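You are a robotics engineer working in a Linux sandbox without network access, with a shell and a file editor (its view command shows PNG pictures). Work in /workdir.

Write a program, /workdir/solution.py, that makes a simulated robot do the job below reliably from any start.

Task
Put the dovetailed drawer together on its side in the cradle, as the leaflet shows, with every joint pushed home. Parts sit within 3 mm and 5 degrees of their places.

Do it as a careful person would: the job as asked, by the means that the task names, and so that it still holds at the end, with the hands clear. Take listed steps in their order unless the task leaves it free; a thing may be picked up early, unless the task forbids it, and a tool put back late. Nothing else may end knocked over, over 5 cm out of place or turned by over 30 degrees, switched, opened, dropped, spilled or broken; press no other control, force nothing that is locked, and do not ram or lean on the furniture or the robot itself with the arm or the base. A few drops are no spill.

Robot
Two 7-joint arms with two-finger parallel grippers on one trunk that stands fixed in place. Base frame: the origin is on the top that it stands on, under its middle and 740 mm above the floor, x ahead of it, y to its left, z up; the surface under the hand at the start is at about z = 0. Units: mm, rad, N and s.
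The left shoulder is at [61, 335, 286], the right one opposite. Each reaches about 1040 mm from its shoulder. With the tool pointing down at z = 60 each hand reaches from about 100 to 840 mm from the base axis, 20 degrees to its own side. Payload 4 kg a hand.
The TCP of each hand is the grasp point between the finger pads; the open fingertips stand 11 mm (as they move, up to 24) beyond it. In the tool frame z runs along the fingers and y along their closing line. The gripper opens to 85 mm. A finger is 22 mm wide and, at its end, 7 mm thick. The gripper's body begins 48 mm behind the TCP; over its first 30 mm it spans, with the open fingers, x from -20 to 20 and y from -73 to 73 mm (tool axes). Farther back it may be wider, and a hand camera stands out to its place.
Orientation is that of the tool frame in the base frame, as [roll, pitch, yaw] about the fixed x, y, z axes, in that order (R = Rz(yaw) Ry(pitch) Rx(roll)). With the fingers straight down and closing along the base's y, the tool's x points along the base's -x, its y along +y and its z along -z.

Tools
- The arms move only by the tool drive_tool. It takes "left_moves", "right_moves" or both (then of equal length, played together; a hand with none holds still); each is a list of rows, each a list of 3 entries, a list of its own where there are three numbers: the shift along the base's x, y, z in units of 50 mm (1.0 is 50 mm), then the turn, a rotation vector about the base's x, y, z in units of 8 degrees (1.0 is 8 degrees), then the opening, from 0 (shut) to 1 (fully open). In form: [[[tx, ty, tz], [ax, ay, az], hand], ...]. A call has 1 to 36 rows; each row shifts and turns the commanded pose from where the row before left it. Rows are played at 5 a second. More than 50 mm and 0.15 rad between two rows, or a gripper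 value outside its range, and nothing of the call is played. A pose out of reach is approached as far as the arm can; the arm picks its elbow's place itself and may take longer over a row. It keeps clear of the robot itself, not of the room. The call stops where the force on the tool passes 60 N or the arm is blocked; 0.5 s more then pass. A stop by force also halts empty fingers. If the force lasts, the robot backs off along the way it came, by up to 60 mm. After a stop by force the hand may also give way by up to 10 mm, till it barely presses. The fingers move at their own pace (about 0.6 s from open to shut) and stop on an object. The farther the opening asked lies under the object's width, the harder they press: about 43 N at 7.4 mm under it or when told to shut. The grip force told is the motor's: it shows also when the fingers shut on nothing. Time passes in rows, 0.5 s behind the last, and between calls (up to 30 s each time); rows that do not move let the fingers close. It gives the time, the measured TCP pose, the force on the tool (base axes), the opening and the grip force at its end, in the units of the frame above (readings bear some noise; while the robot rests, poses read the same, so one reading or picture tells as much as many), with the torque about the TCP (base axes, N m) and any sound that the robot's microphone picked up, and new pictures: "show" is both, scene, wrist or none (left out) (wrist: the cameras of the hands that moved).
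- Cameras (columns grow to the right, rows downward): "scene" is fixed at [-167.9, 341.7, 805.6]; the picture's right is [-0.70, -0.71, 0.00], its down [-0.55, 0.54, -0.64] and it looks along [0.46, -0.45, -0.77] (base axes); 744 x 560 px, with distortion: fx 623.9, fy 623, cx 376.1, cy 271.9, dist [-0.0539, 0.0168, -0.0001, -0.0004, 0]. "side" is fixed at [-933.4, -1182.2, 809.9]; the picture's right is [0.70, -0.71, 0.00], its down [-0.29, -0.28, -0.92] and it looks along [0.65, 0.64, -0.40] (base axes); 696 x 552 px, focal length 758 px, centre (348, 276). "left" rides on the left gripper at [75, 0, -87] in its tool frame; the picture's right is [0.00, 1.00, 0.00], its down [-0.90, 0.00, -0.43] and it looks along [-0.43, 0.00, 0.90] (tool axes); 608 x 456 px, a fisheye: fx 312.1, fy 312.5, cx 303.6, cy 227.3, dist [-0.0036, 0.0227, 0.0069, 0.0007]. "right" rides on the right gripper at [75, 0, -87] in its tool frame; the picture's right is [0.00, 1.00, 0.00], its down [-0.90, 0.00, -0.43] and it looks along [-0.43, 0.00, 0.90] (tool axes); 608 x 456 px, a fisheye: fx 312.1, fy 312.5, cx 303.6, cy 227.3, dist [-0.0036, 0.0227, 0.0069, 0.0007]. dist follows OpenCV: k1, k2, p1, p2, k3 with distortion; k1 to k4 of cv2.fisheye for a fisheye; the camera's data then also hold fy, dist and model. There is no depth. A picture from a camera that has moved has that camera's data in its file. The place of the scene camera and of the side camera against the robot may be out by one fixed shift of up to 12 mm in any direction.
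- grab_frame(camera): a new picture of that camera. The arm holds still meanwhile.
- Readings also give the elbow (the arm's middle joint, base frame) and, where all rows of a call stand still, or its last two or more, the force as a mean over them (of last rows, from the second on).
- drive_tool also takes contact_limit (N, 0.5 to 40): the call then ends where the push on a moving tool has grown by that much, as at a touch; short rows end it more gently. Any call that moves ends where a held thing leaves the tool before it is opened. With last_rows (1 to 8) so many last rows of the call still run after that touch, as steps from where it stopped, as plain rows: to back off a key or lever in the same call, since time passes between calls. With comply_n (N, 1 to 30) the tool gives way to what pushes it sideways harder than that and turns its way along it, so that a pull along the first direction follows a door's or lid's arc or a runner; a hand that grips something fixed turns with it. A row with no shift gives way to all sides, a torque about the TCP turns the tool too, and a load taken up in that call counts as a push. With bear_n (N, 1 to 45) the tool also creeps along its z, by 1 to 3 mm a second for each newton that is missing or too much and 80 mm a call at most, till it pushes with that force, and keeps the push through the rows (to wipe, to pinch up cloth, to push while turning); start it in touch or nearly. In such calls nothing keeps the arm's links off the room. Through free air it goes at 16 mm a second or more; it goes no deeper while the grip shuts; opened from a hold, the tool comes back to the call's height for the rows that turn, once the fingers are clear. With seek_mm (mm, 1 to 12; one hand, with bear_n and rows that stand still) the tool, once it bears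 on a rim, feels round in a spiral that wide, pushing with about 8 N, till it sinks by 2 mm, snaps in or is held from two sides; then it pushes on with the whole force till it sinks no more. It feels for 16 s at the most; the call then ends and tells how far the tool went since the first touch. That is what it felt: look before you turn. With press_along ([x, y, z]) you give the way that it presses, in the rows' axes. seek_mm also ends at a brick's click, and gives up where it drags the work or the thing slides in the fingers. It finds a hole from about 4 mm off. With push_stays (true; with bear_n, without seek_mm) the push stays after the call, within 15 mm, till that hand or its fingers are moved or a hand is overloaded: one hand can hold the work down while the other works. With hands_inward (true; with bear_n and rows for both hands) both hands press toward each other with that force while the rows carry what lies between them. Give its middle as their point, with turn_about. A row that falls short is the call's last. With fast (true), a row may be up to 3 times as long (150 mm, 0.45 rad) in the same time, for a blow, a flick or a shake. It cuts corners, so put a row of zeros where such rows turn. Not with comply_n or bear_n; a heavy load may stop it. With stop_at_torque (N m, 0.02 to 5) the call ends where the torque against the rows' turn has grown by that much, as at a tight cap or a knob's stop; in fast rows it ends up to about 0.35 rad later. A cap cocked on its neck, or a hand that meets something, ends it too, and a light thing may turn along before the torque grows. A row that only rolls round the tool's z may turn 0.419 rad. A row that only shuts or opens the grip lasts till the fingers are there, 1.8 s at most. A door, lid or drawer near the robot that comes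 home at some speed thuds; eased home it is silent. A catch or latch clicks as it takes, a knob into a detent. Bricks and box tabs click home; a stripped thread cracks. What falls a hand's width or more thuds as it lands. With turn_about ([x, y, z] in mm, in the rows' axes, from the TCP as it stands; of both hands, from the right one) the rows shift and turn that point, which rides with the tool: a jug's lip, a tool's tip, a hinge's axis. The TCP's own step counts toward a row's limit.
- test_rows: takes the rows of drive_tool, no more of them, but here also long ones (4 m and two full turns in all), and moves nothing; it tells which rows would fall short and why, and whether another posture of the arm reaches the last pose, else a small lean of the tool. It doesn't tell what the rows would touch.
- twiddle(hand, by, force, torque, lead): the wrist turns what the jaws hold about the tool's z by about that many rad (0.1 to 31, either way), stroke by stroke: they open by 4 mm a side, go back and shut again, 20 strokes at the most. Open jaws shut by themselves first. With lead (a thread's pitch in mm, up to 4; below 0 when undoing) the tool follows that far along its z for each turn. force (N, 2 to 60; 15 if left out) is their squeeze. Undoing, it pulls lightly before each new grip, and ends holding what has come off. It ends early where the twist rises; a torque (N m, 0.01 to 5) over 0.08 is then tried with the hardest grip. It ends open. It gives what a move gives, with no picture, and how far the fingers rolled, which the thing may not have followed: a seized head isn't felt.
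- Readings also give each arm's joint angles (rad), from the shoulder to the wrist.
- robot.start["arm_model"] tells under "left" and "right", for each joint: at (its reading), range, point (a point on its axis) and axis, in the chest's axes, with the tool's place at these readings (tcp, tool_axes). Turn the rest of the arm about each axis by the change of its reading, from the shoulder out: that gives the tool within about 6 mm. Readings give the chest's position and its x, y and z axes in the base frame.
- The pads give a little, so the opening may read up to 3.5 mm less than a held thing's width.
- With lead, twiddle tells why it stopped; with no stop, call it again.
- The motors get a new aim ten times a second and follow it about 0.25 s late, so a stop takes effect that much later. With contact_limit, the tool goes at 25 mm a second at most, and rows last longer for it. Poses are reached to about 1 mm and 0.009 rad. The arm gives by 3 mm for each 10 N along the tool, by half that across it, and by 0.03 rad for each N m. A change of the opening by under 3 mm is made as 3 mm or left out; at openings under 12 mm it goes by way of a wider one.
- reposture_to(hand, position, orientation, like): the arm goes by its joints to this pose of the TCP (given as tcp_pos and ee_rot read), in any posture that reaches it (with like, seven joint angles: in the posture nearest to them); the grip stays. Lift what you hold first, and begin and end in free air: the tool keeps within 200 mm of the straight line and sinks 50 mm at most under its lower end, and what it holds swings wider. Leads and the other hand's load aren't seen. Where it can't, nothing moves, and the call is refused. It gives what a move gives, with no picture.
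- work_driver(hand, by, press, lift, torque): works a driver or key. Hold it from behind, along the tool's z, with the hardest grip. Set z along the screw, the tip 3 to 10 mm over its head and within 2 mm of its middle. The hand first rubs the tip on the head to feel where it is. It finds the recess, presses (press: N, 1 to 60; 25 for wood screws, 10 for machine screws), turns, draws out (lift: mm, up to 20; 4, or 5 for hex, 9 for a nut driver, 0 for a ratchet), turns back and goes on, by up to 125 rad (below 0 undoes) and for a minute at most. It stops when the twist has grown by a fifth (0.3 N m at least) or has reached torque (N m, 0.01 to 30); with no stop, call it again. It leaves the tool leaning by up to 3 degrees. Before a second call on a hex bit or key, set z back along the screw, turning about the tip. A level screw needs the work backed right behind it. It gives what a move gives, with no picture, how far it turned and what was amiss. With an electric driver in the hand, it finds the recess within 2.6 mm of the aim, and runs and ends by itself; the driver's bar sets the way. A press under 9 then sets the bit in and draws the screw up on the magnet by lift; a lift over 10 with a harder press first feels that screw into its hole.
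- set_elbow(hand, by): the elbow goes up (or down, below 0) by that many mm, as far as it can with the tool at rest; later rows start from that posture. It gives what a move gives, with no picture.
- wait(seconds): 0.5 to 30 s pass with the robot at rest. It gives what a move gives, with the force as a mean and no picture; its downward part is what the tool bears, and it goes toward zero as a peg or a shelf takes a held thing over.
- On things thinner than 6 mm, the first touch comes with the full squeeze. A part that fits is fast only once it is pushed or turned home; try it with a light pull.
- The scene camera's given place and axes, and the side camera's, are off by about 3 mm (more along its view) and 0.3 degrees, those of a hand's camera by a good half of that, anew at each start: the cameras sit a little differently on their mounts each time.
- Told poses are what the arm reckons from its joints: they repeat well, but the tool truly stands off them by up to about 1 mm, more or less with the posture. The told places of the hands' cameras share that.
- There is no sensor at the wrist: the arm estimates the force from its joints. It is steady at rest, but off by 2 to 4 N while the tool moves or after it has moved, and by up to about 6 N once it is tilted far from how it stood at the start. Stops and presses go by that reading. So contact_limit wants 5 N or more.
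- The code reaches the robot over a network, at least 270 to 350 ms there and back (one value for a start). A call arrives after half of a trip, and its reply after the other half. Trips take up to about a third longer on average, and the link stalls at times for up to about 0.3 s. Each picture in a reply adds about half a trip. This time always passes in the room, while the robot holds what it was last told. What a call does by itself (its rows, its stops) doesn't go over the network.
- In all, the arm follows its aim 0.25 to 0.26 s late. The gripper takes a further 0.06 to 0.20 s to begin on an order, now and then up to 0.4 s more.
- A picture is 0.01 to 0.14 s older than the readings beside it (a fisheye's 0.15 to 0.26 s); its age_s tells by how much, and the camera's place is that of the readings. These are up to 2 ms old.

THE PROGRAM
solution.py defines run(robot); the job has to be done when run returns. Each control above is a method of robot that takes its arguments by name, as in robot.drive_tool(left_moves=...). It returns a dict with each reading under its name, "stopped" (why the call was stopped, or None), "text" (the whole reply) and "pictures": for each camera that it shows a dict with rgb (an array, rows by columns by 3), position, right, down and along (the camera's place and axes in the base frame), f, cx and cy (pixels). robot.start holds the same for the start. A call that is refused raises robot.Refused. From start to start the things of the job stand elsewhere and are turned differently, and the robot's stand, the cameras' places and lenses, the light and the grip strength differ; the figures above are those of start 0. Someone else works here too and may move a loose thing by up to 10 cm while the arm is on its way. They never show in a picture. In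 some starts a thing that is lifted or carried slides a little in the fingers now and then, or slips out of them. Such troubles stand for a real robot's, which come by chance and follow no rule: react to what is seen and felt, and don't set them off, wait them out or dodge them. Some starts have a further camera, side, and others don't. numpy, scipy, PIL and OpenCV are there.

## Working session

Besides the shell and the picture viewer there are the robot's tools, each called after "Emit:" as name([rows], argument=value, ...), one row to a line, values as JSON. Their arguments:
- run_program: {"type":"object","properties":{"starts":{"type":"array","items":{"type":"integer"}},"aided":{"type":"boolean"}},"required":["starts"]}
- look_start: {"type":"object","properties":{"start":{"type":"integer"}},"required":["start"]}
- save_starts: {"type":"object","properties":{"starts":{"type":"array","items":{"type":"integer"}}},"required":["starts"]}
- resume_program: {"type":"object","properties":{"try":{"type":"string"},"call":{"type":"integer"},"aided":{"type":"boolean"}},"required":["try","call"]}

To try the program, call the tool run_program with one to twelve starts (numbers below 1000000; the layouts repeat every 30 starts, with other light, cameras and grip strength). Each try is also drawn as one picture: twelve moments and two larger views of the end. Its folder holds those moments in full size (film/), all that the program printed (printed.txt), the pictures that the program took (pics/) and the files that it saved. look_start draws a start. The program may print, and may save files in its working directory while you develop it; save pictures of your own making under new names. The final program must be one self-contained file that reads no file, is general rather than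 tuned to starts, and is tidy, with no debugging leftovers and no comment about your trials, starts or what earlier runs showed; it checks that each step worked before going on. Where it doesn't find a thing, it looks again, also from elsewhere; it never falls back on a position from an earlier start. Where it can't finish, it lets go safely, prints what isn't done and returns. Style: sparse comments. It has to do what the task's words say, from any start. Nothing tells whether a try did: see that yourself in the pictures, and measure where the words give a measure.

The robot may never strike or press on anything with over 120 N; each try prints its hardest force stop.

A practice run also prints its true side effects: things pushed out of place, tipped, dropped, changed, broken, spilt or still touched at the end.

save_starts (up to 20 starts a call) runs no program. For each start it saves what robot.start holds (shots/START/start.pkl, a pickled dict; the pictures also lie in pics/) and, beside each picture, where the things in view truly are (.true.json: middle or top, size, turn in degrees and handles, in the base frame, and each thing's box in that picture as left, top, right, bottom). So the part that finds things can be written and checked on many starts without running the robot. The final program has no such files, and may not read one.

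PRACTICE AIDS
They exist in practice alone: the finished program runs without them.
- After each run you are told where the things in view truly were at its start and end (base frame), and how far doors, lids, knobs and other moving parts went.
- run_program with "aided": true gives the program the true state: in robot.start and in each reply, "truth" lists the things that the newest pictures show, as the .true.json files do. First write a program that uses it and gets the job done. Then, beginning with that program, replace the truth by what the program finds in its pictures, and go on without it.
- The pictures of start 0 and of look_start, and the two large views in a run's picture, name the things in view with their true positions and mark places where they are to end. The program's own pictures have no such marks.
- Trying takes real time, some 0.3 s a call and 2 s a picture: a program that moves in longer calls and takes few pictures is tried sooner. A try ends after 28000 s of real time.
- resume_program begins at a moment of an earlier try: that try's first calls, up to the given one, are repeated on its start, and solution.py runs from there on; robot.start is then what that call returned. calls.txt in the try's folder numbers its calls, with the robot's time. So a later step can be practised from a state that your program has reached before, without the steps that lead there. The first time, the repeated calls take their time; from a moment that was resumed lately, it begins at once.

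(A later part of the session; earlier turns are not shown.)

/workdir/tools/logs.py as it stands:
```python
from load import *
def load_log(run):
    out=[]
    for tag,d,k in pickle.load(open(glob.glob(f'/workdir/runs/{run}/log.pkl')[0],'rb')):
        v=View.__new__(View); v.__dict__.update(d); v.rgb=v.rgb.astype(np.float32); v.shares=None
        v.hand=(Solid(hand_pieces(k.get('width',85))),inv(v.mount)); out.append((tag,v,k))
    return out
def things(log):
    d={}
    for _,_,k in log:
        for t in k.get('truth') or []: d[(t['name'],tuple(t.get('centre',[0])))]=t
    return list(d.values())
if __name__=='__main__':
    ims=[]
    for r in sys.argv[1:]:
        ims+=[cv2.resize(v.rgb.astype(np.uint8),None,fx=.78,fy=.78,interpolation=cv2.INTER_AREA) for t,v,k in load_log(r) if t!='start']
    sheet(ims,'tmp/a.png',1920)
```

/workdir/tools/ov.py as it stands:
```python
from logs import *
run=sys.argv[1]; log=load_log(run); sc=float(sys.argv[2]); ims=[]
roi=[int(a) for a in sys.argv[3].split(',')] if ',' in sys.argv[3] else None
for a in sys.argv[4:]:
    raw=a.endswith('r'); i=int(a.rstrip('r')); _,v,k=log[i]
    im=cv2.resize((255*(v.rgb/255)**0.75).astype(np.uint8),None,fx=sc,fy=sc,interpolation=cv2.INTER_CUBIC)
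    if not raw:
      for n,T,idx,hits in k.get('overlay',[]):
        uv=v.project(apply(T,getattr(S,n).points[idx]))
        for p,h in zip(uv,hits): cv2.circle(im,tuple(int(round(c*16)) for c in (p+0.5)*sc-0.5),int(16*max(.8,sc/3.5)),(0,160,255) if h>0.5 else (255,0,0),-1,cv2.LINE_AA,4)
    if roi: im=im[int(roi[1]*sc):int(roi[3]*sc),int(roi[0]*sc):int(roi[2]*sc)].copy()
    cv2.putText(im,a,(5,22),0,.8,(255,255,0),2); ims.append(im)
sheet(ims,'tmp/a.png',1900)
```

```bash
cd /workdir; grep -v accept runs/013_start61/notes.txt | cut -c1-260 | head -80
```

```text
#28 v9 review front fit=q0.26 c0.20 m0.07 n1751 off=[-0.21 -0.85 1.01 | 17 -24 -4] ok=False
#28 v9 review back fit=q0.26 c0.59 m0.21 n1701 off=[-0.63 -0.20 0.19 | 20 -36 7] ok=False
#28 v9 review bottom fit=q0.31 c0.41 m0.18 n1185 off=[-1.05 -1.65 -0.29 | -1 -3 -0] ok=False
#28 v9 review first divider fit=q0.43 c0.02 m0.01 n691 off=[-0.35 -0.52 4.31 | 15 -1 -1] ok=False
#28 v9 review second divider fit=q0.30 c0.04 m0.02 n628 off=[0.46 2.21 2.50 | -5 5 0] ok=False
#28 v9 review upper side fit=q0.31 c0.53 m0.23 n1898 off=[-0.98 -2.37 0.98 | 14 -27 -2] ok=False
#29 v9 plan front hand=left cost=1.20 span=12.00 start=[180.46 111.23 107.17 | -4 2 -269] end=[319.62 158.67 118.61 | -1 0 1]
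#31 v10 approach front off=[1.40 0.59 1.29 | 2 -5 5]
#32 v11 approach front off=[-0.11 -0.05 0.12 | -1 1 -0]
#35 v11 grip front width=11.90 squeeze=37.70 force=[-0.2  0.1  0.7]
#38 v12 sight front fit=q0.88 n859 q=(0.90 0.86) n=(663 196) x=([-0.03 0.24 -0.65 | -2 3 -2] [0.30 0.01 -0.28 | 2 -0 -0])
#40 v13 sight front fit=q0.87 n804 q=(0.90 0.83) n=(608 196) x=([-0.21 1.00 0.71 | 3 -0 0] [-0.00 -0.02 0.02 | 1 -1 -0])
#41 v13 hover front error=[-0.72 -0.29 14.63 | -3 2 0]
#42 v13 wiggle front to=7.50 error=[-0.02 0.11 7.53 | -3 -2 0] force=[ 1.1 -0.2  1.1] stop=False
#44 v13 press front error=[-0.02 -0.14 -1.47 | -4 -2 0] force=[ 1.9 -1.6  9.3]
#46 v14 sight [] fit=q0.84 n890 q=(0.84 0.88) n=(613 277) x=([-0.30 0.46 -0.50 | -1 1 4] [-0.13 0.07 0.03 | 2 3 -4])
#55 v14 plan back hand=left cost=1.87 span=12.00 start=[458.29 222.59 115.82 | 5 7 1460] end=[319.78 -20.33 118.82 | -1 0 1]
#62 v15 approach back off=[1.25 -0.41 0.41 | -9 -8 -3]
#63 v16 approach back off=[-0.25 -0.05 0.42 | -1 1 -0]
#66 v16 grip back width=11.90 squeeze=37.30 force=[1.  0.  0.8]
#69 v17 sight back fit=q0.83 n1246 q=(0.85 0.81 0.84) n=(585 479 182) x=([-0.47 0.80 -0.02 | -1 -0 3] [0.15 0.02 -0.42 | -0 4 -3] [0.25 0.05 -0.60 | 5 5 -4])
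#71 v18 sight back fit=q0.86 n1100 q=(0.89 0.82 0.88) n=(551 367 182) x=([-0.30 0.74 -0.37 | -0 1 2] [0.24 0.34 -0.25 | 3 -1 -8] [0.03 0.06 -0.03 | -2 0 -2])
#72 v18 hover back error=[-0.38 -0.86 14.01 | 4 1 -1]
#73 v18 wiggle back to=7.50 error=[0.32 -0.26 7.31 | 4 1 -1] force=[1.1 0.2 1.3] stop=False
#75 v18 press back error=[-0.18 -1.06 -0.09 | 6 3 1] force=[-0.9  2.  12.5]
#77 v19 sight [] fit=q0.81 n1287 q=(0.83 0.80 0.82) n=(553 480 254) x=([-0.68 0.62 -0.71 | 1 1 -1] [0.19 0.24 -0.36 | 1 2 -3] [0.02 -0.54 0.01 | 0 -1 -3])
#98 v19 plan bottom hand=left cost=2.26 span=4.00 start=[306.36 -99.16 98.55 | -53 -4 268] end=[338.70 69.18 110.84 | -1 -1 -1570]
#100 v20 approach bottom off=[-0.61 0.47 3.31 | -25 6 2]
#101 v21 approach bottom off=[-0.43 -1.95 3.47 | -33 9 -1]
#104 v21 grip bottom width=3.80 squeeze=34.10 force=[0.9 0.4 1. ]
#107 v22 sight bottom fit=q0.81 n1049 q=(0.86 0.79 0.81 0.69) n=(455 258 258 78) x=([-1.81 0.97 2.02 | 1 1 -2] [0.17 -0.50 0.11 | 7 3 -3] [-0.00 0.32 -0.03 | -6 0 6] [-0.01 -0.16 -5.33 | -0 65 -1])
#109 v23 sight bottom fit=q0.85 n690 q=(0.93 0.86 0.96 0.50) n=(301 210 101 78) x=([-1.03 1.12 0.53 | 1 1 -1] [0.23 -0.70 0.06 | 6 -1 1] [0.20 -0.59 -0.06 | -10 4 0] [-0.01 0.44 -0.02 | 2 0 5])
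#110 v23 hover bottom error=[-0.43 -1.27 114.54 | -0 -2 2]
#113 v23 wiggle bottom to=90 error=[-0.55 -2.38 91.05 | -14 -4 0] force=[-0.5 -0.4  4.2] stop=False
#114 v24 sight bottom fit=q0.83 n629 q=(0.91 0.82 0.94 0.61) n=(292 199 60 78) x=([-0.98 1.02 0.49 | -1 3 -1] [0.27 -0.83 -0.01 | 7 -3 -1] [0.54 -1.66 -0.00 | 2 11 2] [-0.01 0.21 0.01 | 1 -0 4])
#115 v24 down bottom error=[-0.65 -1.70 37.82 | -12 -4 -8] force=[-0.6 -0.6  3.4] stop=True
#117 v25 sight bottom fit=q0.31 n1048 q=(0.35 0.24 0.32 0.36) n=(445 265 260 78) x=([-0.27 1.45 1.49 | -1 -3 -3] [-0.26 2.19 -0.03 | -23 -4 3] [-0.63 -0.81 -0.00 | 12 -8 -2] [0.94 -0.13 -1.00 | -0 20 1])
#119 v26 sight bottom fit=q0.39 n675 q=(0.51 0.16 0.25 0.67) n=(301 196 100 78) x=([0.48 4.84 3.23 | 1 2 3] [0.20 -0.16 -0.01 | 5 5 -1] [0.09 0.38 -0.08 | -6 0 -1] [-0.01 -0.02 -0.05 | -0 0 2])
#120 v26 hover bottom error=[0.67 1.47 113.33 | 15 -2 1]
#123 v26 wiggle bottom to=90 error=[0.67 1.77 88.13 | 15 -2 1] force=[ 1.5 -0.9  1.4] stop=False
#124 v27 sight bottom fit=q0.32 n559 q=(0.42 0.11 0.13 0.70) n=(226 212 43 78) x=([-0.48 5.06 -0.77 | -0 -2 1] [-0.48 0.26 0.05 | 2 -7 1] [0.08 -0.09 -0.00 | 0 0 0] [-0.00 -0.15 0.05 | -1 -0 0])
#125 v27 down bottom error=[2.30 1.01 45.53 | 13 -5 3] force=[-0.3 -0.4  1.6] stop=True
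#127 v28 sight bottom fit=q0.32 n1138 q=(0.34 0.18 0.36 0.54) n=(465 306 289 78) x=([0.10 5.60 0.73 | -1 0 -1] [-0.22 1.34 -0.01 | -9 -2 0] [0.28 -0.31 0.08 | 4 4 2] [0.77 0.04 0.10 | 0 4 -2])
#129 v29 sight bottom fit=q0.41 n654 q=(0.56 0.21 0.34 0.44) n=(287 180 109 78) x=([0.30 6.16 3.64 | 1 3 0] [0.74 0.11 -0.04 | 1 9 -2] [0.03 0.33 -0.13 | -6 2 -1] [0.01 -0.01 -0.00 | 0 -0 3])
#130 v29 hover bottom error=[-1.89 0.46 115.74 | 2 5 2]
#133 v29 wiggle bottom to=90 error=[-1.99 0.96 90.84 | 2 5 2] force=[ 0.4 -0.5  0.7] stop=False
#134 v30 sight bottom fit=q0.34 n647 q=(0.49 0.11 0.35 0.41) n=(299 213 57 78) x=([0.28 5.24 3.94 | 0 0 -0] [-0.11 0.41 0.02 | 2 -2 3] [0.03 -0.22 0.00 | 1 2 0] [0.00 -0.08 -0.00 | -0 -0 1])
#135 v30 down bottom error=[-1.58 0.85 26.58 | 2 5 3] force=[-1.5 -0.7  2.1] stop=True
#137 v31 sight bottom fit=q0.33 n1040 q=(0.30 0.23 0.44 0.41) n=(439 229 292 80) x=([-0.88 5.17 1.94 | -0 -7 -6] [-0.44 1.74 -0.02 | -8 -7 5] [-1.51 -1.00 -0.04 | 14 -17 -2] [0.24 -0.03 0.14 | -0 -7 0])
#139 v32 sight bottom fit=q0.35 n673 q=(0.47 0.16 0.32 0.46) n=(301 200 92 80) x=([0.29 4.47 4.69 | -0 -1 -0] [-0.19 1.29 0.03 | -8 -3 -0] [-0.11 -0.40 0.03 | 4 1 1] [0.23 -0.00 -0.04 | -0 -0 0])
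#140 v32 hover bottom error=[1.08 1.64 115.26 | -3 2 -3]
#143 v32 wiggle bottom to=90 error=[0.40 1.64 90.36 | -3 4 -3] force=[ 0.4 -0.9 -0.5] stop=False
#144 v33 sight bottom fit=q0.37 n651 q=(0.50 0.11 0.33 0.65) n=(303 210 58 80) x=([0.40 5.12 3.89 | 1 -0 1] [-0.21 0.32 0.03 | 1 -3 2] [0.12 -0.31 -0.00 | 1 1 0] [0.02 0.03 -0.05 | 0 0 3])
#145 v33 down bottom error=[0.28 0.93 26.52 | -3 4 -8] force=[0.1 0.5 3.4] stop=True
```

View /workdir/runs/013_start66/film.png

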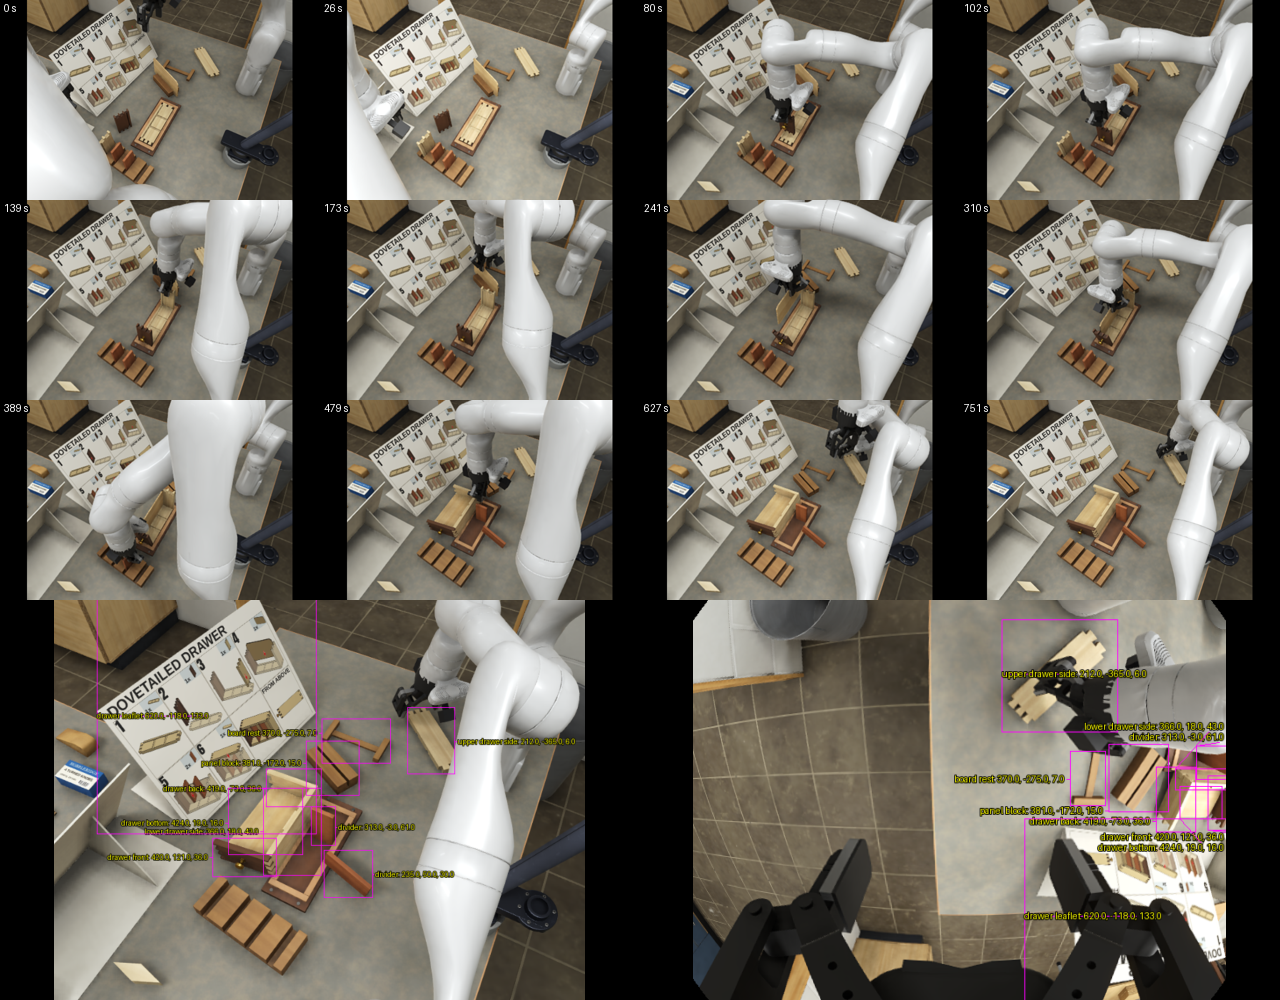

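```bash
cd /workdir; grep -v -e accept -e review runs/013_start66/notes.txt | cut -c1-230 | sed -n 17,75p
```

```text
#79 v18 hover back error=[0.02 0.78 14.02 | -3 5 5]
#80 v18 wiggle back to=7.50 error=[-0.18 0.93 7.32 | -4 5 3] force=[-2.1  1.2 -0.3] stop=False
#82 v18 press back error=[0.12 0.08 -0.68 | -1 3 3] force=[-4.1  1.4  7.1]
#84 v19 sight [] fit=q0.79 n1305 q=(0.82 0.73 0.87) n=(565 481 259) x=([-1.20 0.66 -0.79 | 3 -0 -3] [0.13 1.09 -0.25 | 6 -5 6] [0.17 -0.19 -0.09 | 2 -3 2])
#143 v19 plan bottom hand=left cost=2.43 span=4.00 start=[382.40 -169.08 100.22 | -49 11 -479] end=[339.75 20.04 111.69 | -2 2 -1570]
#145 v20 approach bottom off=[-0.97 -0.66 -1.29 | -24 21 1]
#146 v21 approach bottom off=[1.04 -0.84 -0.74 | -25 -20 -0]
#149 v21 grip bottom width=4.00 squeeze=39.90 force=[-2.3 -0.6  0.1]
#157 v22 sight bottom fit=q0.79 n1013 q=(0.85 0.76 0.78 0.60) n=(448 229 254 82) x=([-1.85 0.29 0.08 | 0 0 -1] [0.03 -0.22 0.14 | -4 0 -3] [-0.09 0.36 0.01 | -3 3 6] [-0.41 -0.06 -0.40 | -0 1 1])
#159 v23 sight bottom fit=q0.78 n665 q=(0.84 0.78 0.84 0.58) n=(302 202 79 82) x=([-1.52 -0.02 -0.85 | -0 0 -4] [0.13 0.12 0.12 | -3 -3 -0] [-0.23 -1.21 -0.01 | -10 6 3] [-0.04 0.01 -0.01 | 0 0 -1])
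#160 v23 hover bottom error=[1.74 1.58 114.60 | 1 3 6]
#163 v23 wiggle bottom to=90 error=[1.44 1.27 89.30 | 1 3 8] force=[-2.5 -0.4  0. ] stop=False
#164 v24 sight bottom fit=q0.78 n640 q=(0.88 0.72 0.86 0.63) n=(302 216 40 82) x=([-1.52 0.11 -0.43 | -2 1 -2] [0.31 1.28 0.10 | -23 1 6] [0.13 -0.20 0.00 | -1 -0 0] [-0.03 -0.01 0.01 | 0 -0 -0])
#165 v24 down bottom error=[1.32 0.79 6.09 | -5 5 0] force=[-3.2 -3.5  3.9] stop=False
#166 v24 wiggle bottom to=0.50 error=[1.56 0.88 3.80 | -15 4 2] force=[-4.2 -0.2  9.8] stop=False
#168 v25 sight bottom fit=q0.70 n1007 q=(0.88 0.26 0.82 0.63) n=(444 225 254 84) x=([-0.76 0.54 1.82 | -1 -1 -1] [-0.14 -0.33 -0.03 | -2 -2 -3] [-0.15 1.03 -0.08 | -10 -1 3] [0.30 0.00 0.03 | 0 -5 1])
#170 v26 sight bottom fit=q0.58 n649 q=(0.82 0.14 0.83 0.59) n=(298 194 73 84) x=([-0.00 -0.03 -0.19 | -0 -2 -2] [-0.57 -0.08 0.03 | -5 -8 -2] [-0.07 -0.14 -0.07 | 3 3 2] [-0.05 -0.01 -0.00 | 0 0 -0])
#171 v26 hover bottom error=[1.09 2.47 112.86 | -2 4 0]
#174 v26 wiggle bottom to=90 error=[1.49 2.07 87.16 | -2 4 0] force=[-3.1  0.  -1.2] stop=False
#175 v27 sight bottom fit=q0.57 n626 q=(0.86 0.10 0.82 0.59) n=(299 197 46 84) x=([-0.23 0.40 -1.01 | -1 -1 -0] [-0.25 -0.74 0.03 | 1 -4 -1] [-0.07 -0.11 0.02 | 0 2 0] [-0.00 -0.00 -0.00 | -0 0 0])
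#176 v27 down bottom error=[1.75 1.95 9.01 | -13 5 4] force=[-3.5  2.3  8. ] stop=False
#177 v27 wiggle bottom to=0.50 error=[2.20 1.71 9.01 | -9 6 7] force=[-2.9  0.6  0.4] stop=True
#179 v28 sight bottom fit=q0.70 n976 q=(0.88 0.26 0.83 0.61) n=(435 204 253 84) x=([-0.73 0.21 1.37 | -0 -2 0] [-0.56 -0.31 -0.06 | 11 -8 -1] [-0.15 0.19 -0.00 | -5 3 7] [0.28 0.04 1.66 | 0 -17 -0])
#181 v29 sight bottom fit=q0.61 n651 q=(0.89 0.15 0.80 0.56) n=(294 192 81 84) x=([0.20 0.32 -0.92 | 0 -3 -0] [-0.93 -1.11 0.01 | 14 -13 -1] [-0.23 -0.58 0.02 | 0 5 1] [0.01 0.00 -0.00 | 0 0 -0])
#182 v29 hover bottom error=[0.80 0.01 114.52 | 1 -1 -2]
#185 v29 wiggle bottom to=90 error=[0.00 0.32 89.72 | 1 -1 -2] force=[-1.4 -0.5 -1.5] stop=False
#186 v30 sight bottom fit=q0.56 n621 q=(0.88 0.12 0.82 0.51) n=(289 207 41 84) x=([0.03 0.08 -0.30 | -2 -1 -0] [-0.30 0.03 -0.02 | -2 -5 1] [0.01 -0.13 0.01 | 2 4 0] [0.00 0.02 0.01 | 0 0 -0])
#187 v30 down bottom error=[0.13 -1.27 5.15 | -1 -0 3] force=[-1.   0.2 -1. ] stop=False
#188 v30 wiggle bottom to=0.50 error=[0.16 -0.49 2.55 | -6 -3 1] force=[-2.8  1.9  6.6] stop=False
#190 v30 press bottom error=[0.57 -1.00 2.15 | -4 -1 -1] force=[-4.2  2.9 19.7]
#192 v31 sight bottom fit=q0.71 n1019 q=(0.89 0.31 0.81 0.67) n=(453 228 254 84) x=([-0.81 -0.22 0.67 | 1 -1 3] [-0.30 -0.87 -0.05 | 13 -4 1] [-0.10 -0.00 0.01 | -5 2 5] [0.20 0.02 1.10 | -0 -1 -0])
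#194 v32 sight bottom fit=q0.59 n682 q=(0.86 0.17 0.81 0.56) n=(302 217 79 84) x=([-0.39 -0.40 -0.95 | -2 -1 2] [-0.09 1.79 0.02 | -24 -1 -1] [-0.14 -1.00 0.07 | 3 2 2] [0.05 -0.01 -0.01 | -0 0 -0])
#195 v32 hover bottom error=[0.04 -0.81 112.61 | 2 -4 2]
#198 v32 wiggle bottom to=90 error=[-0.36 -0.51 87.81 | 2 -4 2] force=[-1.9 -0.1 -1.1] stop=False
#199 v33 sight bottom fit=q0.56 n619 q=(0.86 0.10 0.88 0.56) n=(289 205 41 84) x=([-0.26 -0.10 -0.34 | -2 0 2] [-0.10 0.11 -0.04 | -8 -2 1] [0.03 -0.12 -0.03 | 3 4 0] [0.02 0.01 0.00 | -0 0 -0])
#200 v33 down bottom error=[-0.35 -0.55 3.42 | 2 -4 0] force=[-2.  -0.1 -1.5] stop=False
#201 v33 wiggle bottom to=0.50 error=[0.26 -0.58 1.22 | -3 -2 0] force=[-1.9  1.5  8. ] stop=False
#203 v33 press bottom error=[0.56 -0.78 1.02 | -3 -2 -2] force=[-3.1  0.6 18.5]
#205 v34 sight [] fit=q0.59 n827 q=(0.80 0.19 0.67 0.69) n=(302 225 128 172) x=([0.10 -0.32 0.18 | 1 2 -2] [0.87 0.36 0.17 | -11 14 3] [-0.28 0.47 -0.06 | -7 -3 2] [-0.35 0.85 -0.28 | 22 -4 3])
#214 v34 plan first divider hand=left cost=2.24 span=8.00 start=[321.54 214.31 101.07 | 4 7 1458] end=[314.52 47.71 111.29 | -0 2 1]
#220 v35 approach first divider off=[3.33 1.20 2.64 | 26 -59 -4]
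#221 v36 approach first divider off=[0.40 -0.03 1.45 | -1 13 -3]
#224 v36 grip first divider width=8.00 squeeze=43.50 force=[-2.8  0.6 -0.1]
#227 v37 sight first divider fit=q0.26 n995 q=(0.58 0.17 0.15 0.06 0.31) n=(217 297 271 89 121) x=([1.54 -0.73 1.57 | 0 -1 -2] [0.32 -0.07 0.09 | -8 -1 7] [-0.02 0.09 0.13 | 9 -8 3] [0.02 -0.25 -0.01 | 2 0 -0] [0.96 -0.27 0.39 | -
#229 v38 sight first divider fit=q0.25 n841 q=(0.45 0.16 0.15 0.07 0.43) n=(175 229 263 53 121) x=([-4.17 -1.22 3.41 | -2 6 4] [1.16 -2.23 0.22 | 10 9 8] [1.23 1.42 0.55 | -19 13 -1] [-0.01 -0.33 0.04 | -2 -0 -0] [-0.01 0.02 -0.00
#230 v38 hover first divider error=[-0.01 -0.85 17.04 | 1 -3 -5]
#231 v38 wiggle first divider to=0.30 error=[-4.05 -1.66 12.35 | -5 8 -6] force=[-12.1   3.5  26.9] stop=False
#233 v39 sight first divider fit=q0.22 n1068 q=(0.38 0.25 0.14 0.08 0.22) n=(216 321 280 130 121) x=([-2.58 -0.76 -2.11 | 0 -1 0] [0.12 -0.30 -0.04 | -10 -5 -5] [-0.00 -0.13 -0.05 | 8 -3 -1] [0.12 0.18 0.08 | 5 1 -1] [0.34 -0.01 -
#235 v40 sight first divider fit=q0.20 n1085 q=(0.35 0.20 0.14 0.05 0.22) n=(232 291 310 131 121) x=([-2.32 -0.30 -3.32 | 1 -0 0] [0.59 -0.66 0.12 | -4 3 4] [-0.06 -0.19 -0.08 | 12 -4 -2] [-0.11 -0.09 -0.06 | -6 -1 4] [0.00 -0.02 
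#236 v40 STOP stopped in row 3 (left hand): the force on the tool passed its limit at 60 N (the readings are from after the stop); the commanded pose is now the measured one f=[-1.8  1.   1.3]
#236 v40 hover first divider error=[1.47 -3.04 34.80 | -1 3 -2]
#237 v40 wiggle first divider to=0.30 error=[1.09 -3.04 34.61 | -1 5 -2] force=[-1.8 -0.4 -2.2] stop=True
#239 v41 sight first divider fit=q0.23 n1095 q=(0.34 0.25 0.15 0.09 0.29) n=(242 340 265 131 117) x=([-1.98 0.38 -4.91 | -0 -1 -1] [0.22 -1.11 -0.20 | -2 -2 2] [0.20 0.13 0.04 | 9 -6 -2] [0.01 0.37 0.04 | 9 0 -5] [-2.93 -0.04 -1.6
#241 v42 sight first divider fit=q0.23 n903 q=(0.43 0.17 0.18 0.11 0.29) n=(179 261 267 79 117) x=([-2.38 0.51 -4.02 | 1 -1 -0] [0.29 -1.45 -0.03 | -16 -1 -3] [-0.00 0.92 -0.13 | 7 -8 7] [-0.04 -0.89 0.06 | -1 -0 -1] [-0.01 -0.04 
#242 v42 hover first divider error=[0.30 0.47 7.25 | -0 7 -1]
#243 v42 wiggle first divider to=0.30 error=[0.30 0.25 -0.15 | 2 7 -1] force=[-2.4  0.5 -0.4] stop=False
#245 v42 press first divider error=[0.44 0.35 -4.95 | 2 6 -1] force=[-1.8  0.6 -1.8]
#247 v43 sight [] fit=q0.22 n1039 q=(0.47 0.17 0.14 0.38 0.05) n=(168 302 268 149 152) x=([-1.76 -0.28 -4.18 | 0 -3 -3] [0.32 -0.11 0.15 | -12 1 -1] [0.45 -0.40 0.18 | 12 2 0] [-0.99 0.08 -0.42 | 1 -14 -1] [-0.33 -0.16 -0.14 | -2 
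#248 v43 plan second divider hand=left cost=2.17 span=8.00 start=[371.44 208.10 100.79 | -0 2 1452] end=[314.58 -7.69 111.30 | -0 2 1]
```

```bash
cd /workdir; grep -v -e accept -e review runs/013_start69/notes.txt | cut -c1-200 | sed -n 1,70p | grep -v approach
```

```text
#23 v9 plan front hand=left cost=2.41 span=12.00 start=[423.18 67.26 108.94 | -278 158 2097] end=[270.14 59.22 121.04 | -2 260 0]
#29 v11 grip front width=12.00 squeeze=43.40 force=[ 0.7 -2.8  1.8]
#32 v12 sight front fit=q0.86 n770 q=(0.87 0.87) n=(635 135) x=([0.01 -0.61 -0.81 | 0 -1 0] [-2.29 0.02 3.89 | 0 5 -1])
#34 v13 sight front fit=q0.86 n708 q=(0.87 0.85) n=(575 133) x=([0.20 -0.35 -0.52 | 0 1 -1] [-0.04 -0.03 0.04 | 1 -1 0])
#35 v13 hover front error=[-0.76 0.26 14.76 | 1 2 3]
#36 v13 wiggle front to=7.50 error=[-0.64 0.06 10.36 | 1 0 3] force=[0.8 1.1 9.1] stop=False
#38 v14 sight front fit=q0.87 n768 q=(0.88 0.88) n=(634 134) x=([0.07 -0.48 -1.23 | -0 -1 -0] [0.02 0.02 0.02 | -0 1 -1])
#40 v15 sight front fit=q0.87 n709 q=(0.88 0.86) n=(577 132) x=([0.10 -0.01 -0.45 | 0 0 -1] [-0.03 0.01 0.02 | 1 -2 -1])
#41 v15 hover front error=[-0.46 0.25 13.95 | 1 2 3]
#42 v15 wiggle front to=7.50 error=[-0.65 -0.05 10.25 | 1 -0 3] force=[ 0.3 -0.2  9.7] stop=False
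#44 v16 sight front fit=q0.86 n768 q=(0.86 0.88) n=(634 134) x=([-0.14 -0.30 -1.32 | -1 1 -2] [0.01 0.01 -0.01 | -0 1 -0])
#46 v17 sight front fit=q0.86 n710 q=(0.88 0.85) n=(578 132) x=([0.06 -0.48 -0.97 | -0 -0 -0] [-0.03 -0.03 0.03 | 0 -1 1])
#47 v17 hover front error=[-0.56 0.95 14.01 | 0 2 2]
#48 v17 wiggle front to=7.50 error=[-0.55 0.35 6.51 | 0 -0 2] force=[ 0.6 -0.2 -1.6] stop=False
#50 v17 press front error=[-0.19 0.16 -0.99 | 4 -1 2] force=[-0.2  1.3 11.1]
#52 v18 sight [] fit=q0.86 n789 q=(0.87 0.89) n=(613 176) x=([-0.72 -0.58 -1.69 | -1 1 8] [0.31 0.11 0.33 | 3 3 -6])
#53 v18 plan back hand=left cost=1.81 span=12.00 start=[395.78 213.75 117.02 | 2 4 1634] end=[270.26 -119.78 120.28 | -1 -2 1]
#59 v20 grip back width=12.00 squeeze=44.10 force=[2.6 0.2 0.2]
#62 v21 sight back fit=q0.82 n1248 q=(0.84 0.81 0.86) n=(587 481 180) x=([-0.80 -0.21 -0.85 | -1 1 6] [0.49 0.10 -0.24 | 5 2 -1] [-0.17 0.07 -0.86 | 4 13 -0])
#64 v22 sight back fit=q0.84 n1077 q=(0.85 0.82 0.88) n=(557 340 180) x=([-0.95 -0.07 -0.61 | -1 2 4] [0.62 0.48 -0.21 | 13 -4 -8] [0.03 0.02 -0.06 | 0 0 -0])
#65 v22 hover back error=[-0.92 1.53 14.02 | -1 4 1]
#66 v22 wiggle back to=7.50 error=[-0.83 0.82 10.71 | 3 -0 1] force=[1.2 0.6 9.2] stop=False
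#68 v23 sight back fit=q0.84 n1253 q=(0.86 0.82 0.86) n=(591 482 180) x=([-0.82 -0.43 -1.15 | -0 1 4] [0.47 0.10 -0.11 | 5 1 -1] [0.01 -0.03 -0.03 | -1 -0 -1])
#70 v24 sight back fit=q0.85 n1065 q=(0.86 0.84 0.88) n=(551 334 180) x=([-0.73 0.18 -1.14 | 1 1 4] [0.44 0.44 -0.05 | 13 -3 -9] [-0.06 0.02 0.13 | -0 0 -0])
#71 v24 hover back error=[-1.21 1.11 13.37 | 1 4 2]
#72 v24 wiggle back to=7.50 error=[-0.32 1.01 11.37 | 3 2 2] force=[1.3 0.2 1.2] stop=True
#74 v25 sight back fit=q0.84 n1244 q=(0.86 0.81 0.85) n=(585 479 180) x=([-0.85 -0.09 -1.06 | 1 2 4] [0.28 0.15 -0.13 | 6 0 -1] [0.06 -0.01 -0.12 | 0 0 -0])
#76 v26 sight back fit=q0.84 n1063 q=(0.87 0.83 0.84) n=(554 329 180) x=([-0.80 0.13 -1.35 | -0 1 1] [0.48 0.38 -0.05 | 13 -3 -7] [0.01 0.02 0.01 | 0 0 0])
#77 v26 hover back error=[-0.22 0.02 14.00 | -2 -1 5]
#78 v26 wiggle back to=7.50 error=[-0.12 0.22 7.40 | -2 -1 5] force=[-1.3  0.4  0.8] stop=False
#80 v26 press back error=[-0.17 -0.09 -0.09 | 0 -0 5] force=[ 2.8  2.  11. ]
#82 v27 sight [] fit=q0.82 n1294 q=(0.83 0.80 0.87) n=(558 482 254) x=([-0.99 0.08 -1.24 | 1 1 -2] [0.26 0.35 -0.18 | 8 -1 1] [0.13 0.03 -0.00 | 1 1 6])
#133 v27 plan bottom hand=left cost=2.47 span=4.00 start=[337.84 -225.63 99.66 | -49 4 -226] end=[289.21 -30.28 112.31 | 0 -3 -1570]
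#139 v29 grip bottom width=4.00 squeeze=39.80 force=[ 2.4 -2.1 -0.4]
#142 v30 sight bottom fit=q0.82 n1045 q=(0.85 0.80 0.82 0.78) n=(451 253 259 82) x=([-2.22 1.29 0.17 | 1 2 -1] [0.23 -0.86 0.16 | 11 2 -7] [0.12 0.25 -0.03 | -0 6 7] [-0.46 -0.01 -0.89 | -0 5 2])
#144 v31 sight bottom fit=q0.80 n628 q=(0.85 0.83 0.78 0.66) n=(270 194 82 82) x=([-1.60 0.52 -0.42 | 1 2 -1] [0.36 -0.65 0.10 | 5 2 -6] [0.21 0.11 -0.12 | -6 6 -1] [0.08 0.00 -0.00 | -0 0 0])
#145 v31 hover bottom error=[-0.72 -0.25 114.31 | -4 1 1]
#148 v31 wiggle bottom to=90 error=[-0.92 0.41 90.11 | 0 1 2] force=[-0.4 -0.3 -1.4] stop=False
#149 v32 sight bottom fit=q0.81 n616 q=(0.89 0.78 0.85 0.67) n=(283 208 43 82) x=([-1.39 0.79 0.36 | 1 0 -1] [0.10 -0.56 0.27 | 1 -0 -5] [0.21 -0.63 -0.00 | 1 5 1] [0.00 -0.01 0.01 | -0 -0 0])
#150 v32 down bottom error=[-0.64 0.09 4.98 | 2 1 -3] force=[2.9 0.3 0.8] stop=False
#151 v32 wiggle bottom to=0.50 error=[-0.64 0.43 -1.02 | 3 1 -3] force=[-0.5 -2.   0.6] stop=False
#153 v32 press bottom error=[-0.34 0.28 -1.42 | 9 1 -1] force=[-1.4  0.  11.6]
#155 v33 sight [] fit=q0.77 n804 q=(0.88 0.79 0.74 0.62) n=(310 221 102 171) x=([-1.66 0.60 -0.22 | 1 2 -2] [0.31 -0.61 0.16 | 6 7 0] [0.08 0.55 -0.08 | -11 3 5] [0.03 -0.44 0.04 | -0 2 4])
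#156 v33 plan first divider hand=left cost=2.31 span=8.00 start=[295.86 207.26 101.21 | -4 -1 -1506] end=[264.00 -2.60 111.77 | -1 -2 1]
#162 v35 grip first divider width=8.00 squeeze=44.20 force=[3.6 0.2 0.5]
#165 v36 sight first divider fit=q0.22 n1026 q=(0.50 0.10 0.19 0.03 0.31) n=(219 295 263 130 119) x=([-2.62 1.90 -0.73 | 1 0 -1] [0.32 -0.71 0.05 | 4 1 3] [0.27 0.23 0.09 | 10 -5 1] [0.10 0.10 0.04 | 
#167 v37 sight first divider fit=q0.23 n839 q=(0.47 0.11 0.16 0.00 0.41) n=(176 231 261 50 121) x=([-2.96 1.85 -1.86 | 2 -1 0] [0.28 -0.77 0.11 | -2 1 1] [0.30 0.29 -0.01 | 21 -9 -3] [0.00 0.00 0.00 |
#168 v37 hover first divider error=[-4.74 -1.16 21.32 | 10 2 -1]
#169 v37 wiggle first divider to=0.30 error=[-6.95 -2.58 14.42 | -0 8 -6] force=[-14.3   4.1  35.7] stop=False
#171 v38 sight first divider fit=q0.19 n1100 q=(0.38 0.09 0.19 0.09 0.29) n=(226 337 292 126 119) x=([-3.02 4.67 -0.70 | 1 -2 -4] [-0.09 -0.13 -0.02 | -4 -4 -1] [-0.03 -0.16 0.05 | 19 -7 6] [0.19 -0.0
#173 v39 sight first divider fit=q0.23 n881 q=(0.38 0.09 0.17 0.30 0.32) n=(232 207 293 30 119) x=([-2.94 5.43 -0.88 | -1 1 -1] [0.26 -0.72 0.06 | 3 3 2] [0.35 -0.14 0.48 | 6 0 4] [0.10 1.63 -0.24 | 1
#174 v39 hover first divider error=[0.43 -0.44 7.15 | -5 -1 -4]
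#175 v39 wiggle first divider to=0.30 error=[0.85 -0.92 4.26 | -7 -4 -4] force=[ 1.8 -0.8 10.3] stop=False
#177 v40 sight first divider fit=q0.20 n1084 q=(0.36 0.10 0.21 0.09 0.28) n=(242 341 267 113 121) x=([-3.46 5.87 1.75 | -0 1 -1] [0.12 -0.06 0.07 | -10 -3 1] [0.37 0.04 0.23 | 9 1 4] [0.16 -0.00 0.08 
#179 v41 sight first divider fit=q0.23 n857 q=(0.40 0.11 0.15 0.27 0.32) n=(213 214 274 35 121) x=([-3.43 6.31 0.70 | -0 2 -2] [0.25 -0.40 0.06 | -3 2 -0] [0.37 -0.59 0.33 | 13 2 2] [0.13 1.08 -0.12 |
#180 v41 hover first divider error=[-0.14 -0.30 6.55 | -1 1 -1]
#181 v41 wiggle first divider to=0.30 error=[0.66 -0.75 1.85 | -7 1 -1] force=[ 3.1 -0.1  5.8] stop=False
#183 v41 press first divider error=[0.55 -1.27 1.65 | -5 -1 -1] force=[ 1.7  2.  17.7]
#185 v42 sight [] fit=q0.27 n1172 q=(0.44 0.16 0.23 0.12 0.47) n=(205 349 269 147 202) x=([-2.72 4.02 -0.15 | 0 2 1] [-0.20 0.74 -0.02 | 15 1 -4] [-0.02 0.49 -0.08 | 4 -3 6] [0.37 0.55 0.17 | -0 3 -4]
#186 v42 plan second divider hand=left cost=2.23 span=8.00 start=[345.83 210.25 100.98 | -20 8 -1514] end=[264.03 -58.00 111.85 | -1 -2 1]
```

```bash
cd /workdir/tools; export OMP_NUM_THREADS=1 OPENBLAS_NUM_THREADS=1; python ov.py 013_start69 1 - 32r 33r 34r 35r 36r 37r; sed -n 150,168p ../runs/013_start69/calls.txt | cut -c1-200; ls ../tmp | head
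```

```text
150 254.1 s drive_tool
151 259.1 s drive_tool
152 260.3 s drive_tool
153 262.1 s drive_tool
154 264.4 s drive_tool
155 266.6 s drive_tool
156 267.2 s test_rows
157 267.6 s test_rows
158 270.4 s drive_tool
159 272.2 s drive_tool
160 273.4 s drive_tool
161 276.1 s drive_tool
162 278.2 s drive_tool
163 279.8 s drive_tool
164 280.1 s test_rows
165 284.9 s drive_tool
166 286.5 s drive_tool
167 288.7 s drive_tool
168 290.6 s drive_tool
S.py
a.png
b.png
b1.png
b2.png
b3.png
c.png
m0.png
m1.png
m2.pngTraceback (most recent call last):
  File "/workdir/tools/ov.py", line 13, in <module>
    sheet(ims,'tmp/a.png',1900)
    ~~~~~^^^^^^^^^^^^^^^^^^^^^^
  File "/workdir/tools/dbg.py", line 26, in sheet
    W.save(out)
    ~~~~~~^^^^^
    fp = builtins.open(filename, "w+b")
FileNotFoundError: [Errno 2] No such file or directory: 'tmp/a.png'
```

View /workdir/tmp/a.png

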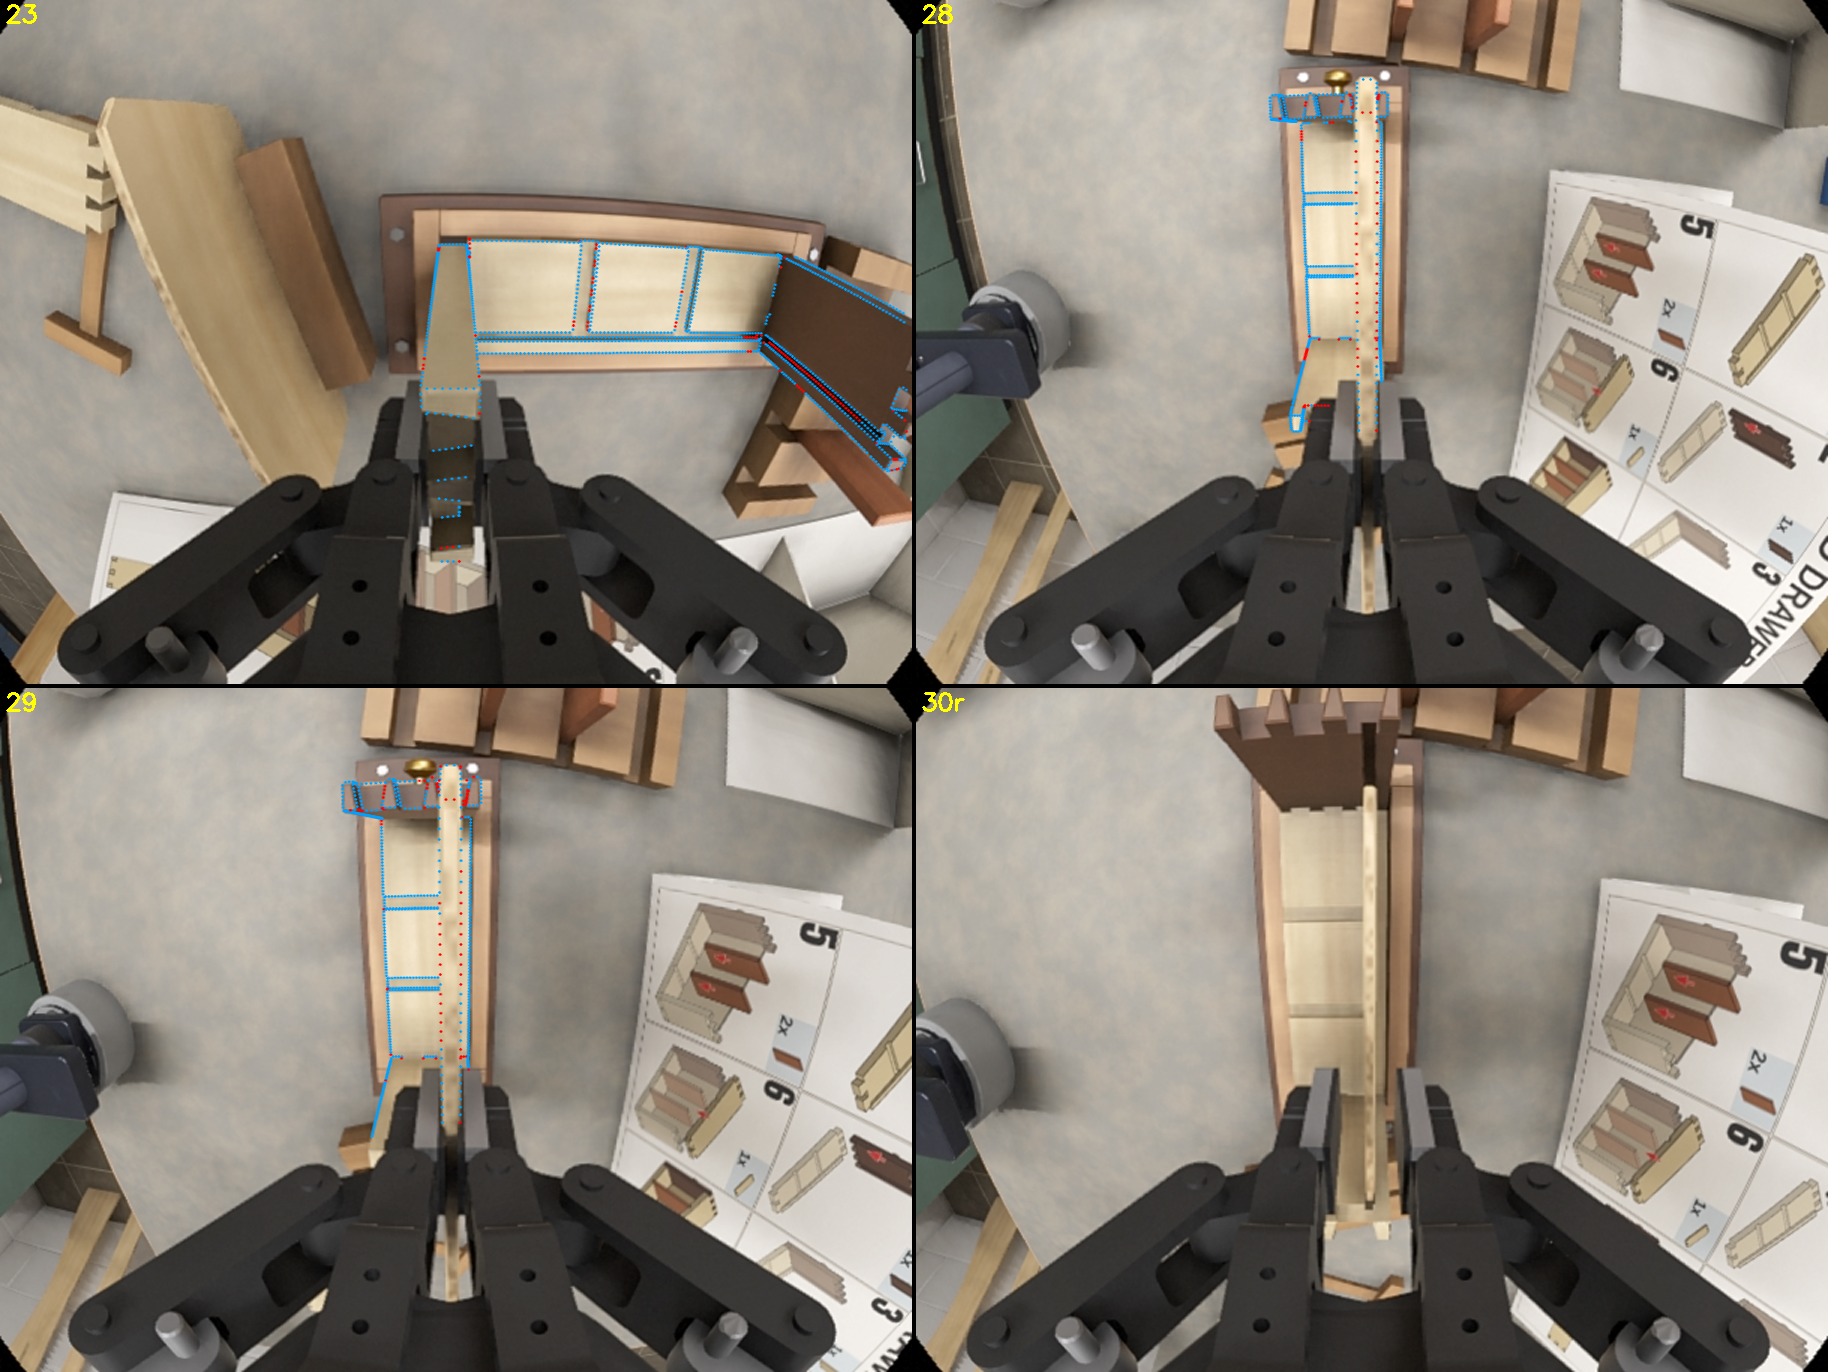

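```bash
cd /workdir; export OMP_NUM_THREADS=1 OPENBLAS_NUM_THREADS=1; python tools/ov.py 013_start69 0.8 - 32r 33r 34r 35r 36r 37r; cat tools/load.py; sed -n 1,45p tools/dbg.py | grep -n "def "
```

```text
import sys,pickle,time,glob,json; sys.path[:0]=['/workdir/tools','/workdir/tmp']
open('/workdir/tmp/S.py','w').write(''.join(open(f).read() for f in sorted(glob.glob('/workdir/src/*.py'))))
import S; from S import *; from dbg import *
np.set_printoptions(precision=2,suppress=True,linewidth=200)
S.note=lambda *a,**k:None
3:def overlay(S,fit,layout,scale=3,crop=True,gamma=0.8,views=None):
19:def sheet(ims,out,width=1800):
27:def edge_table(S,fits,shape,minn=8):
```

View /workdir/tmp/a.png

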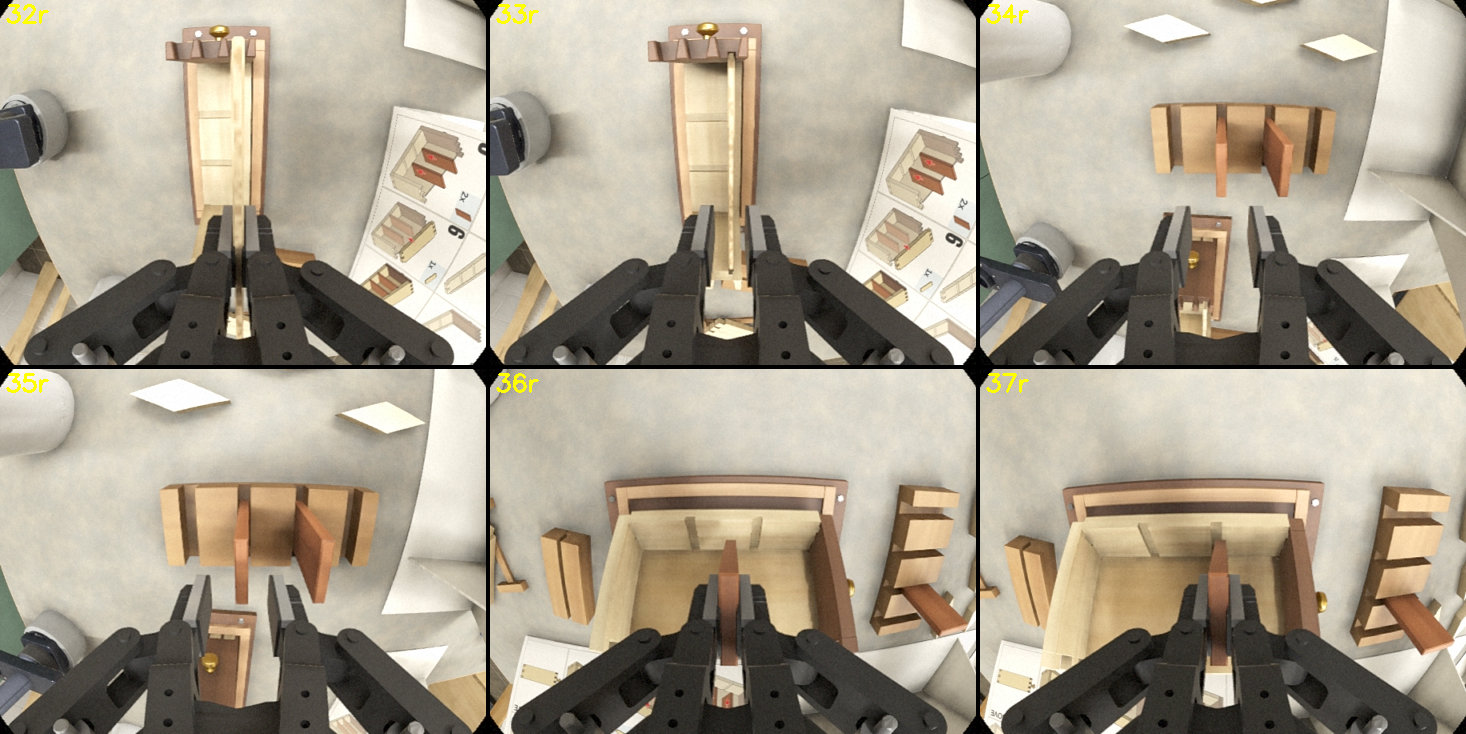

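```bash
cd /workdir; export OMP_NUM_THREADS=1 OPENBLAS_NUM_THREADS=1; python tools/ov.py 013_start66 2.2 190,0,430,380 23r 24r 25r 26r 34r; cp tmp/a.png tmp/b.png; python tools/ov.py 013_start61 2.2 190,0,430,380 23r 24r 25r 26r; python -c "
from PIL import Image
a=Image.open('tmp/b.png');b=Image.open('tmp/a.png');print(a.size,b.size)"
```

```text
(1592, 1676) (1592, 1676)
```

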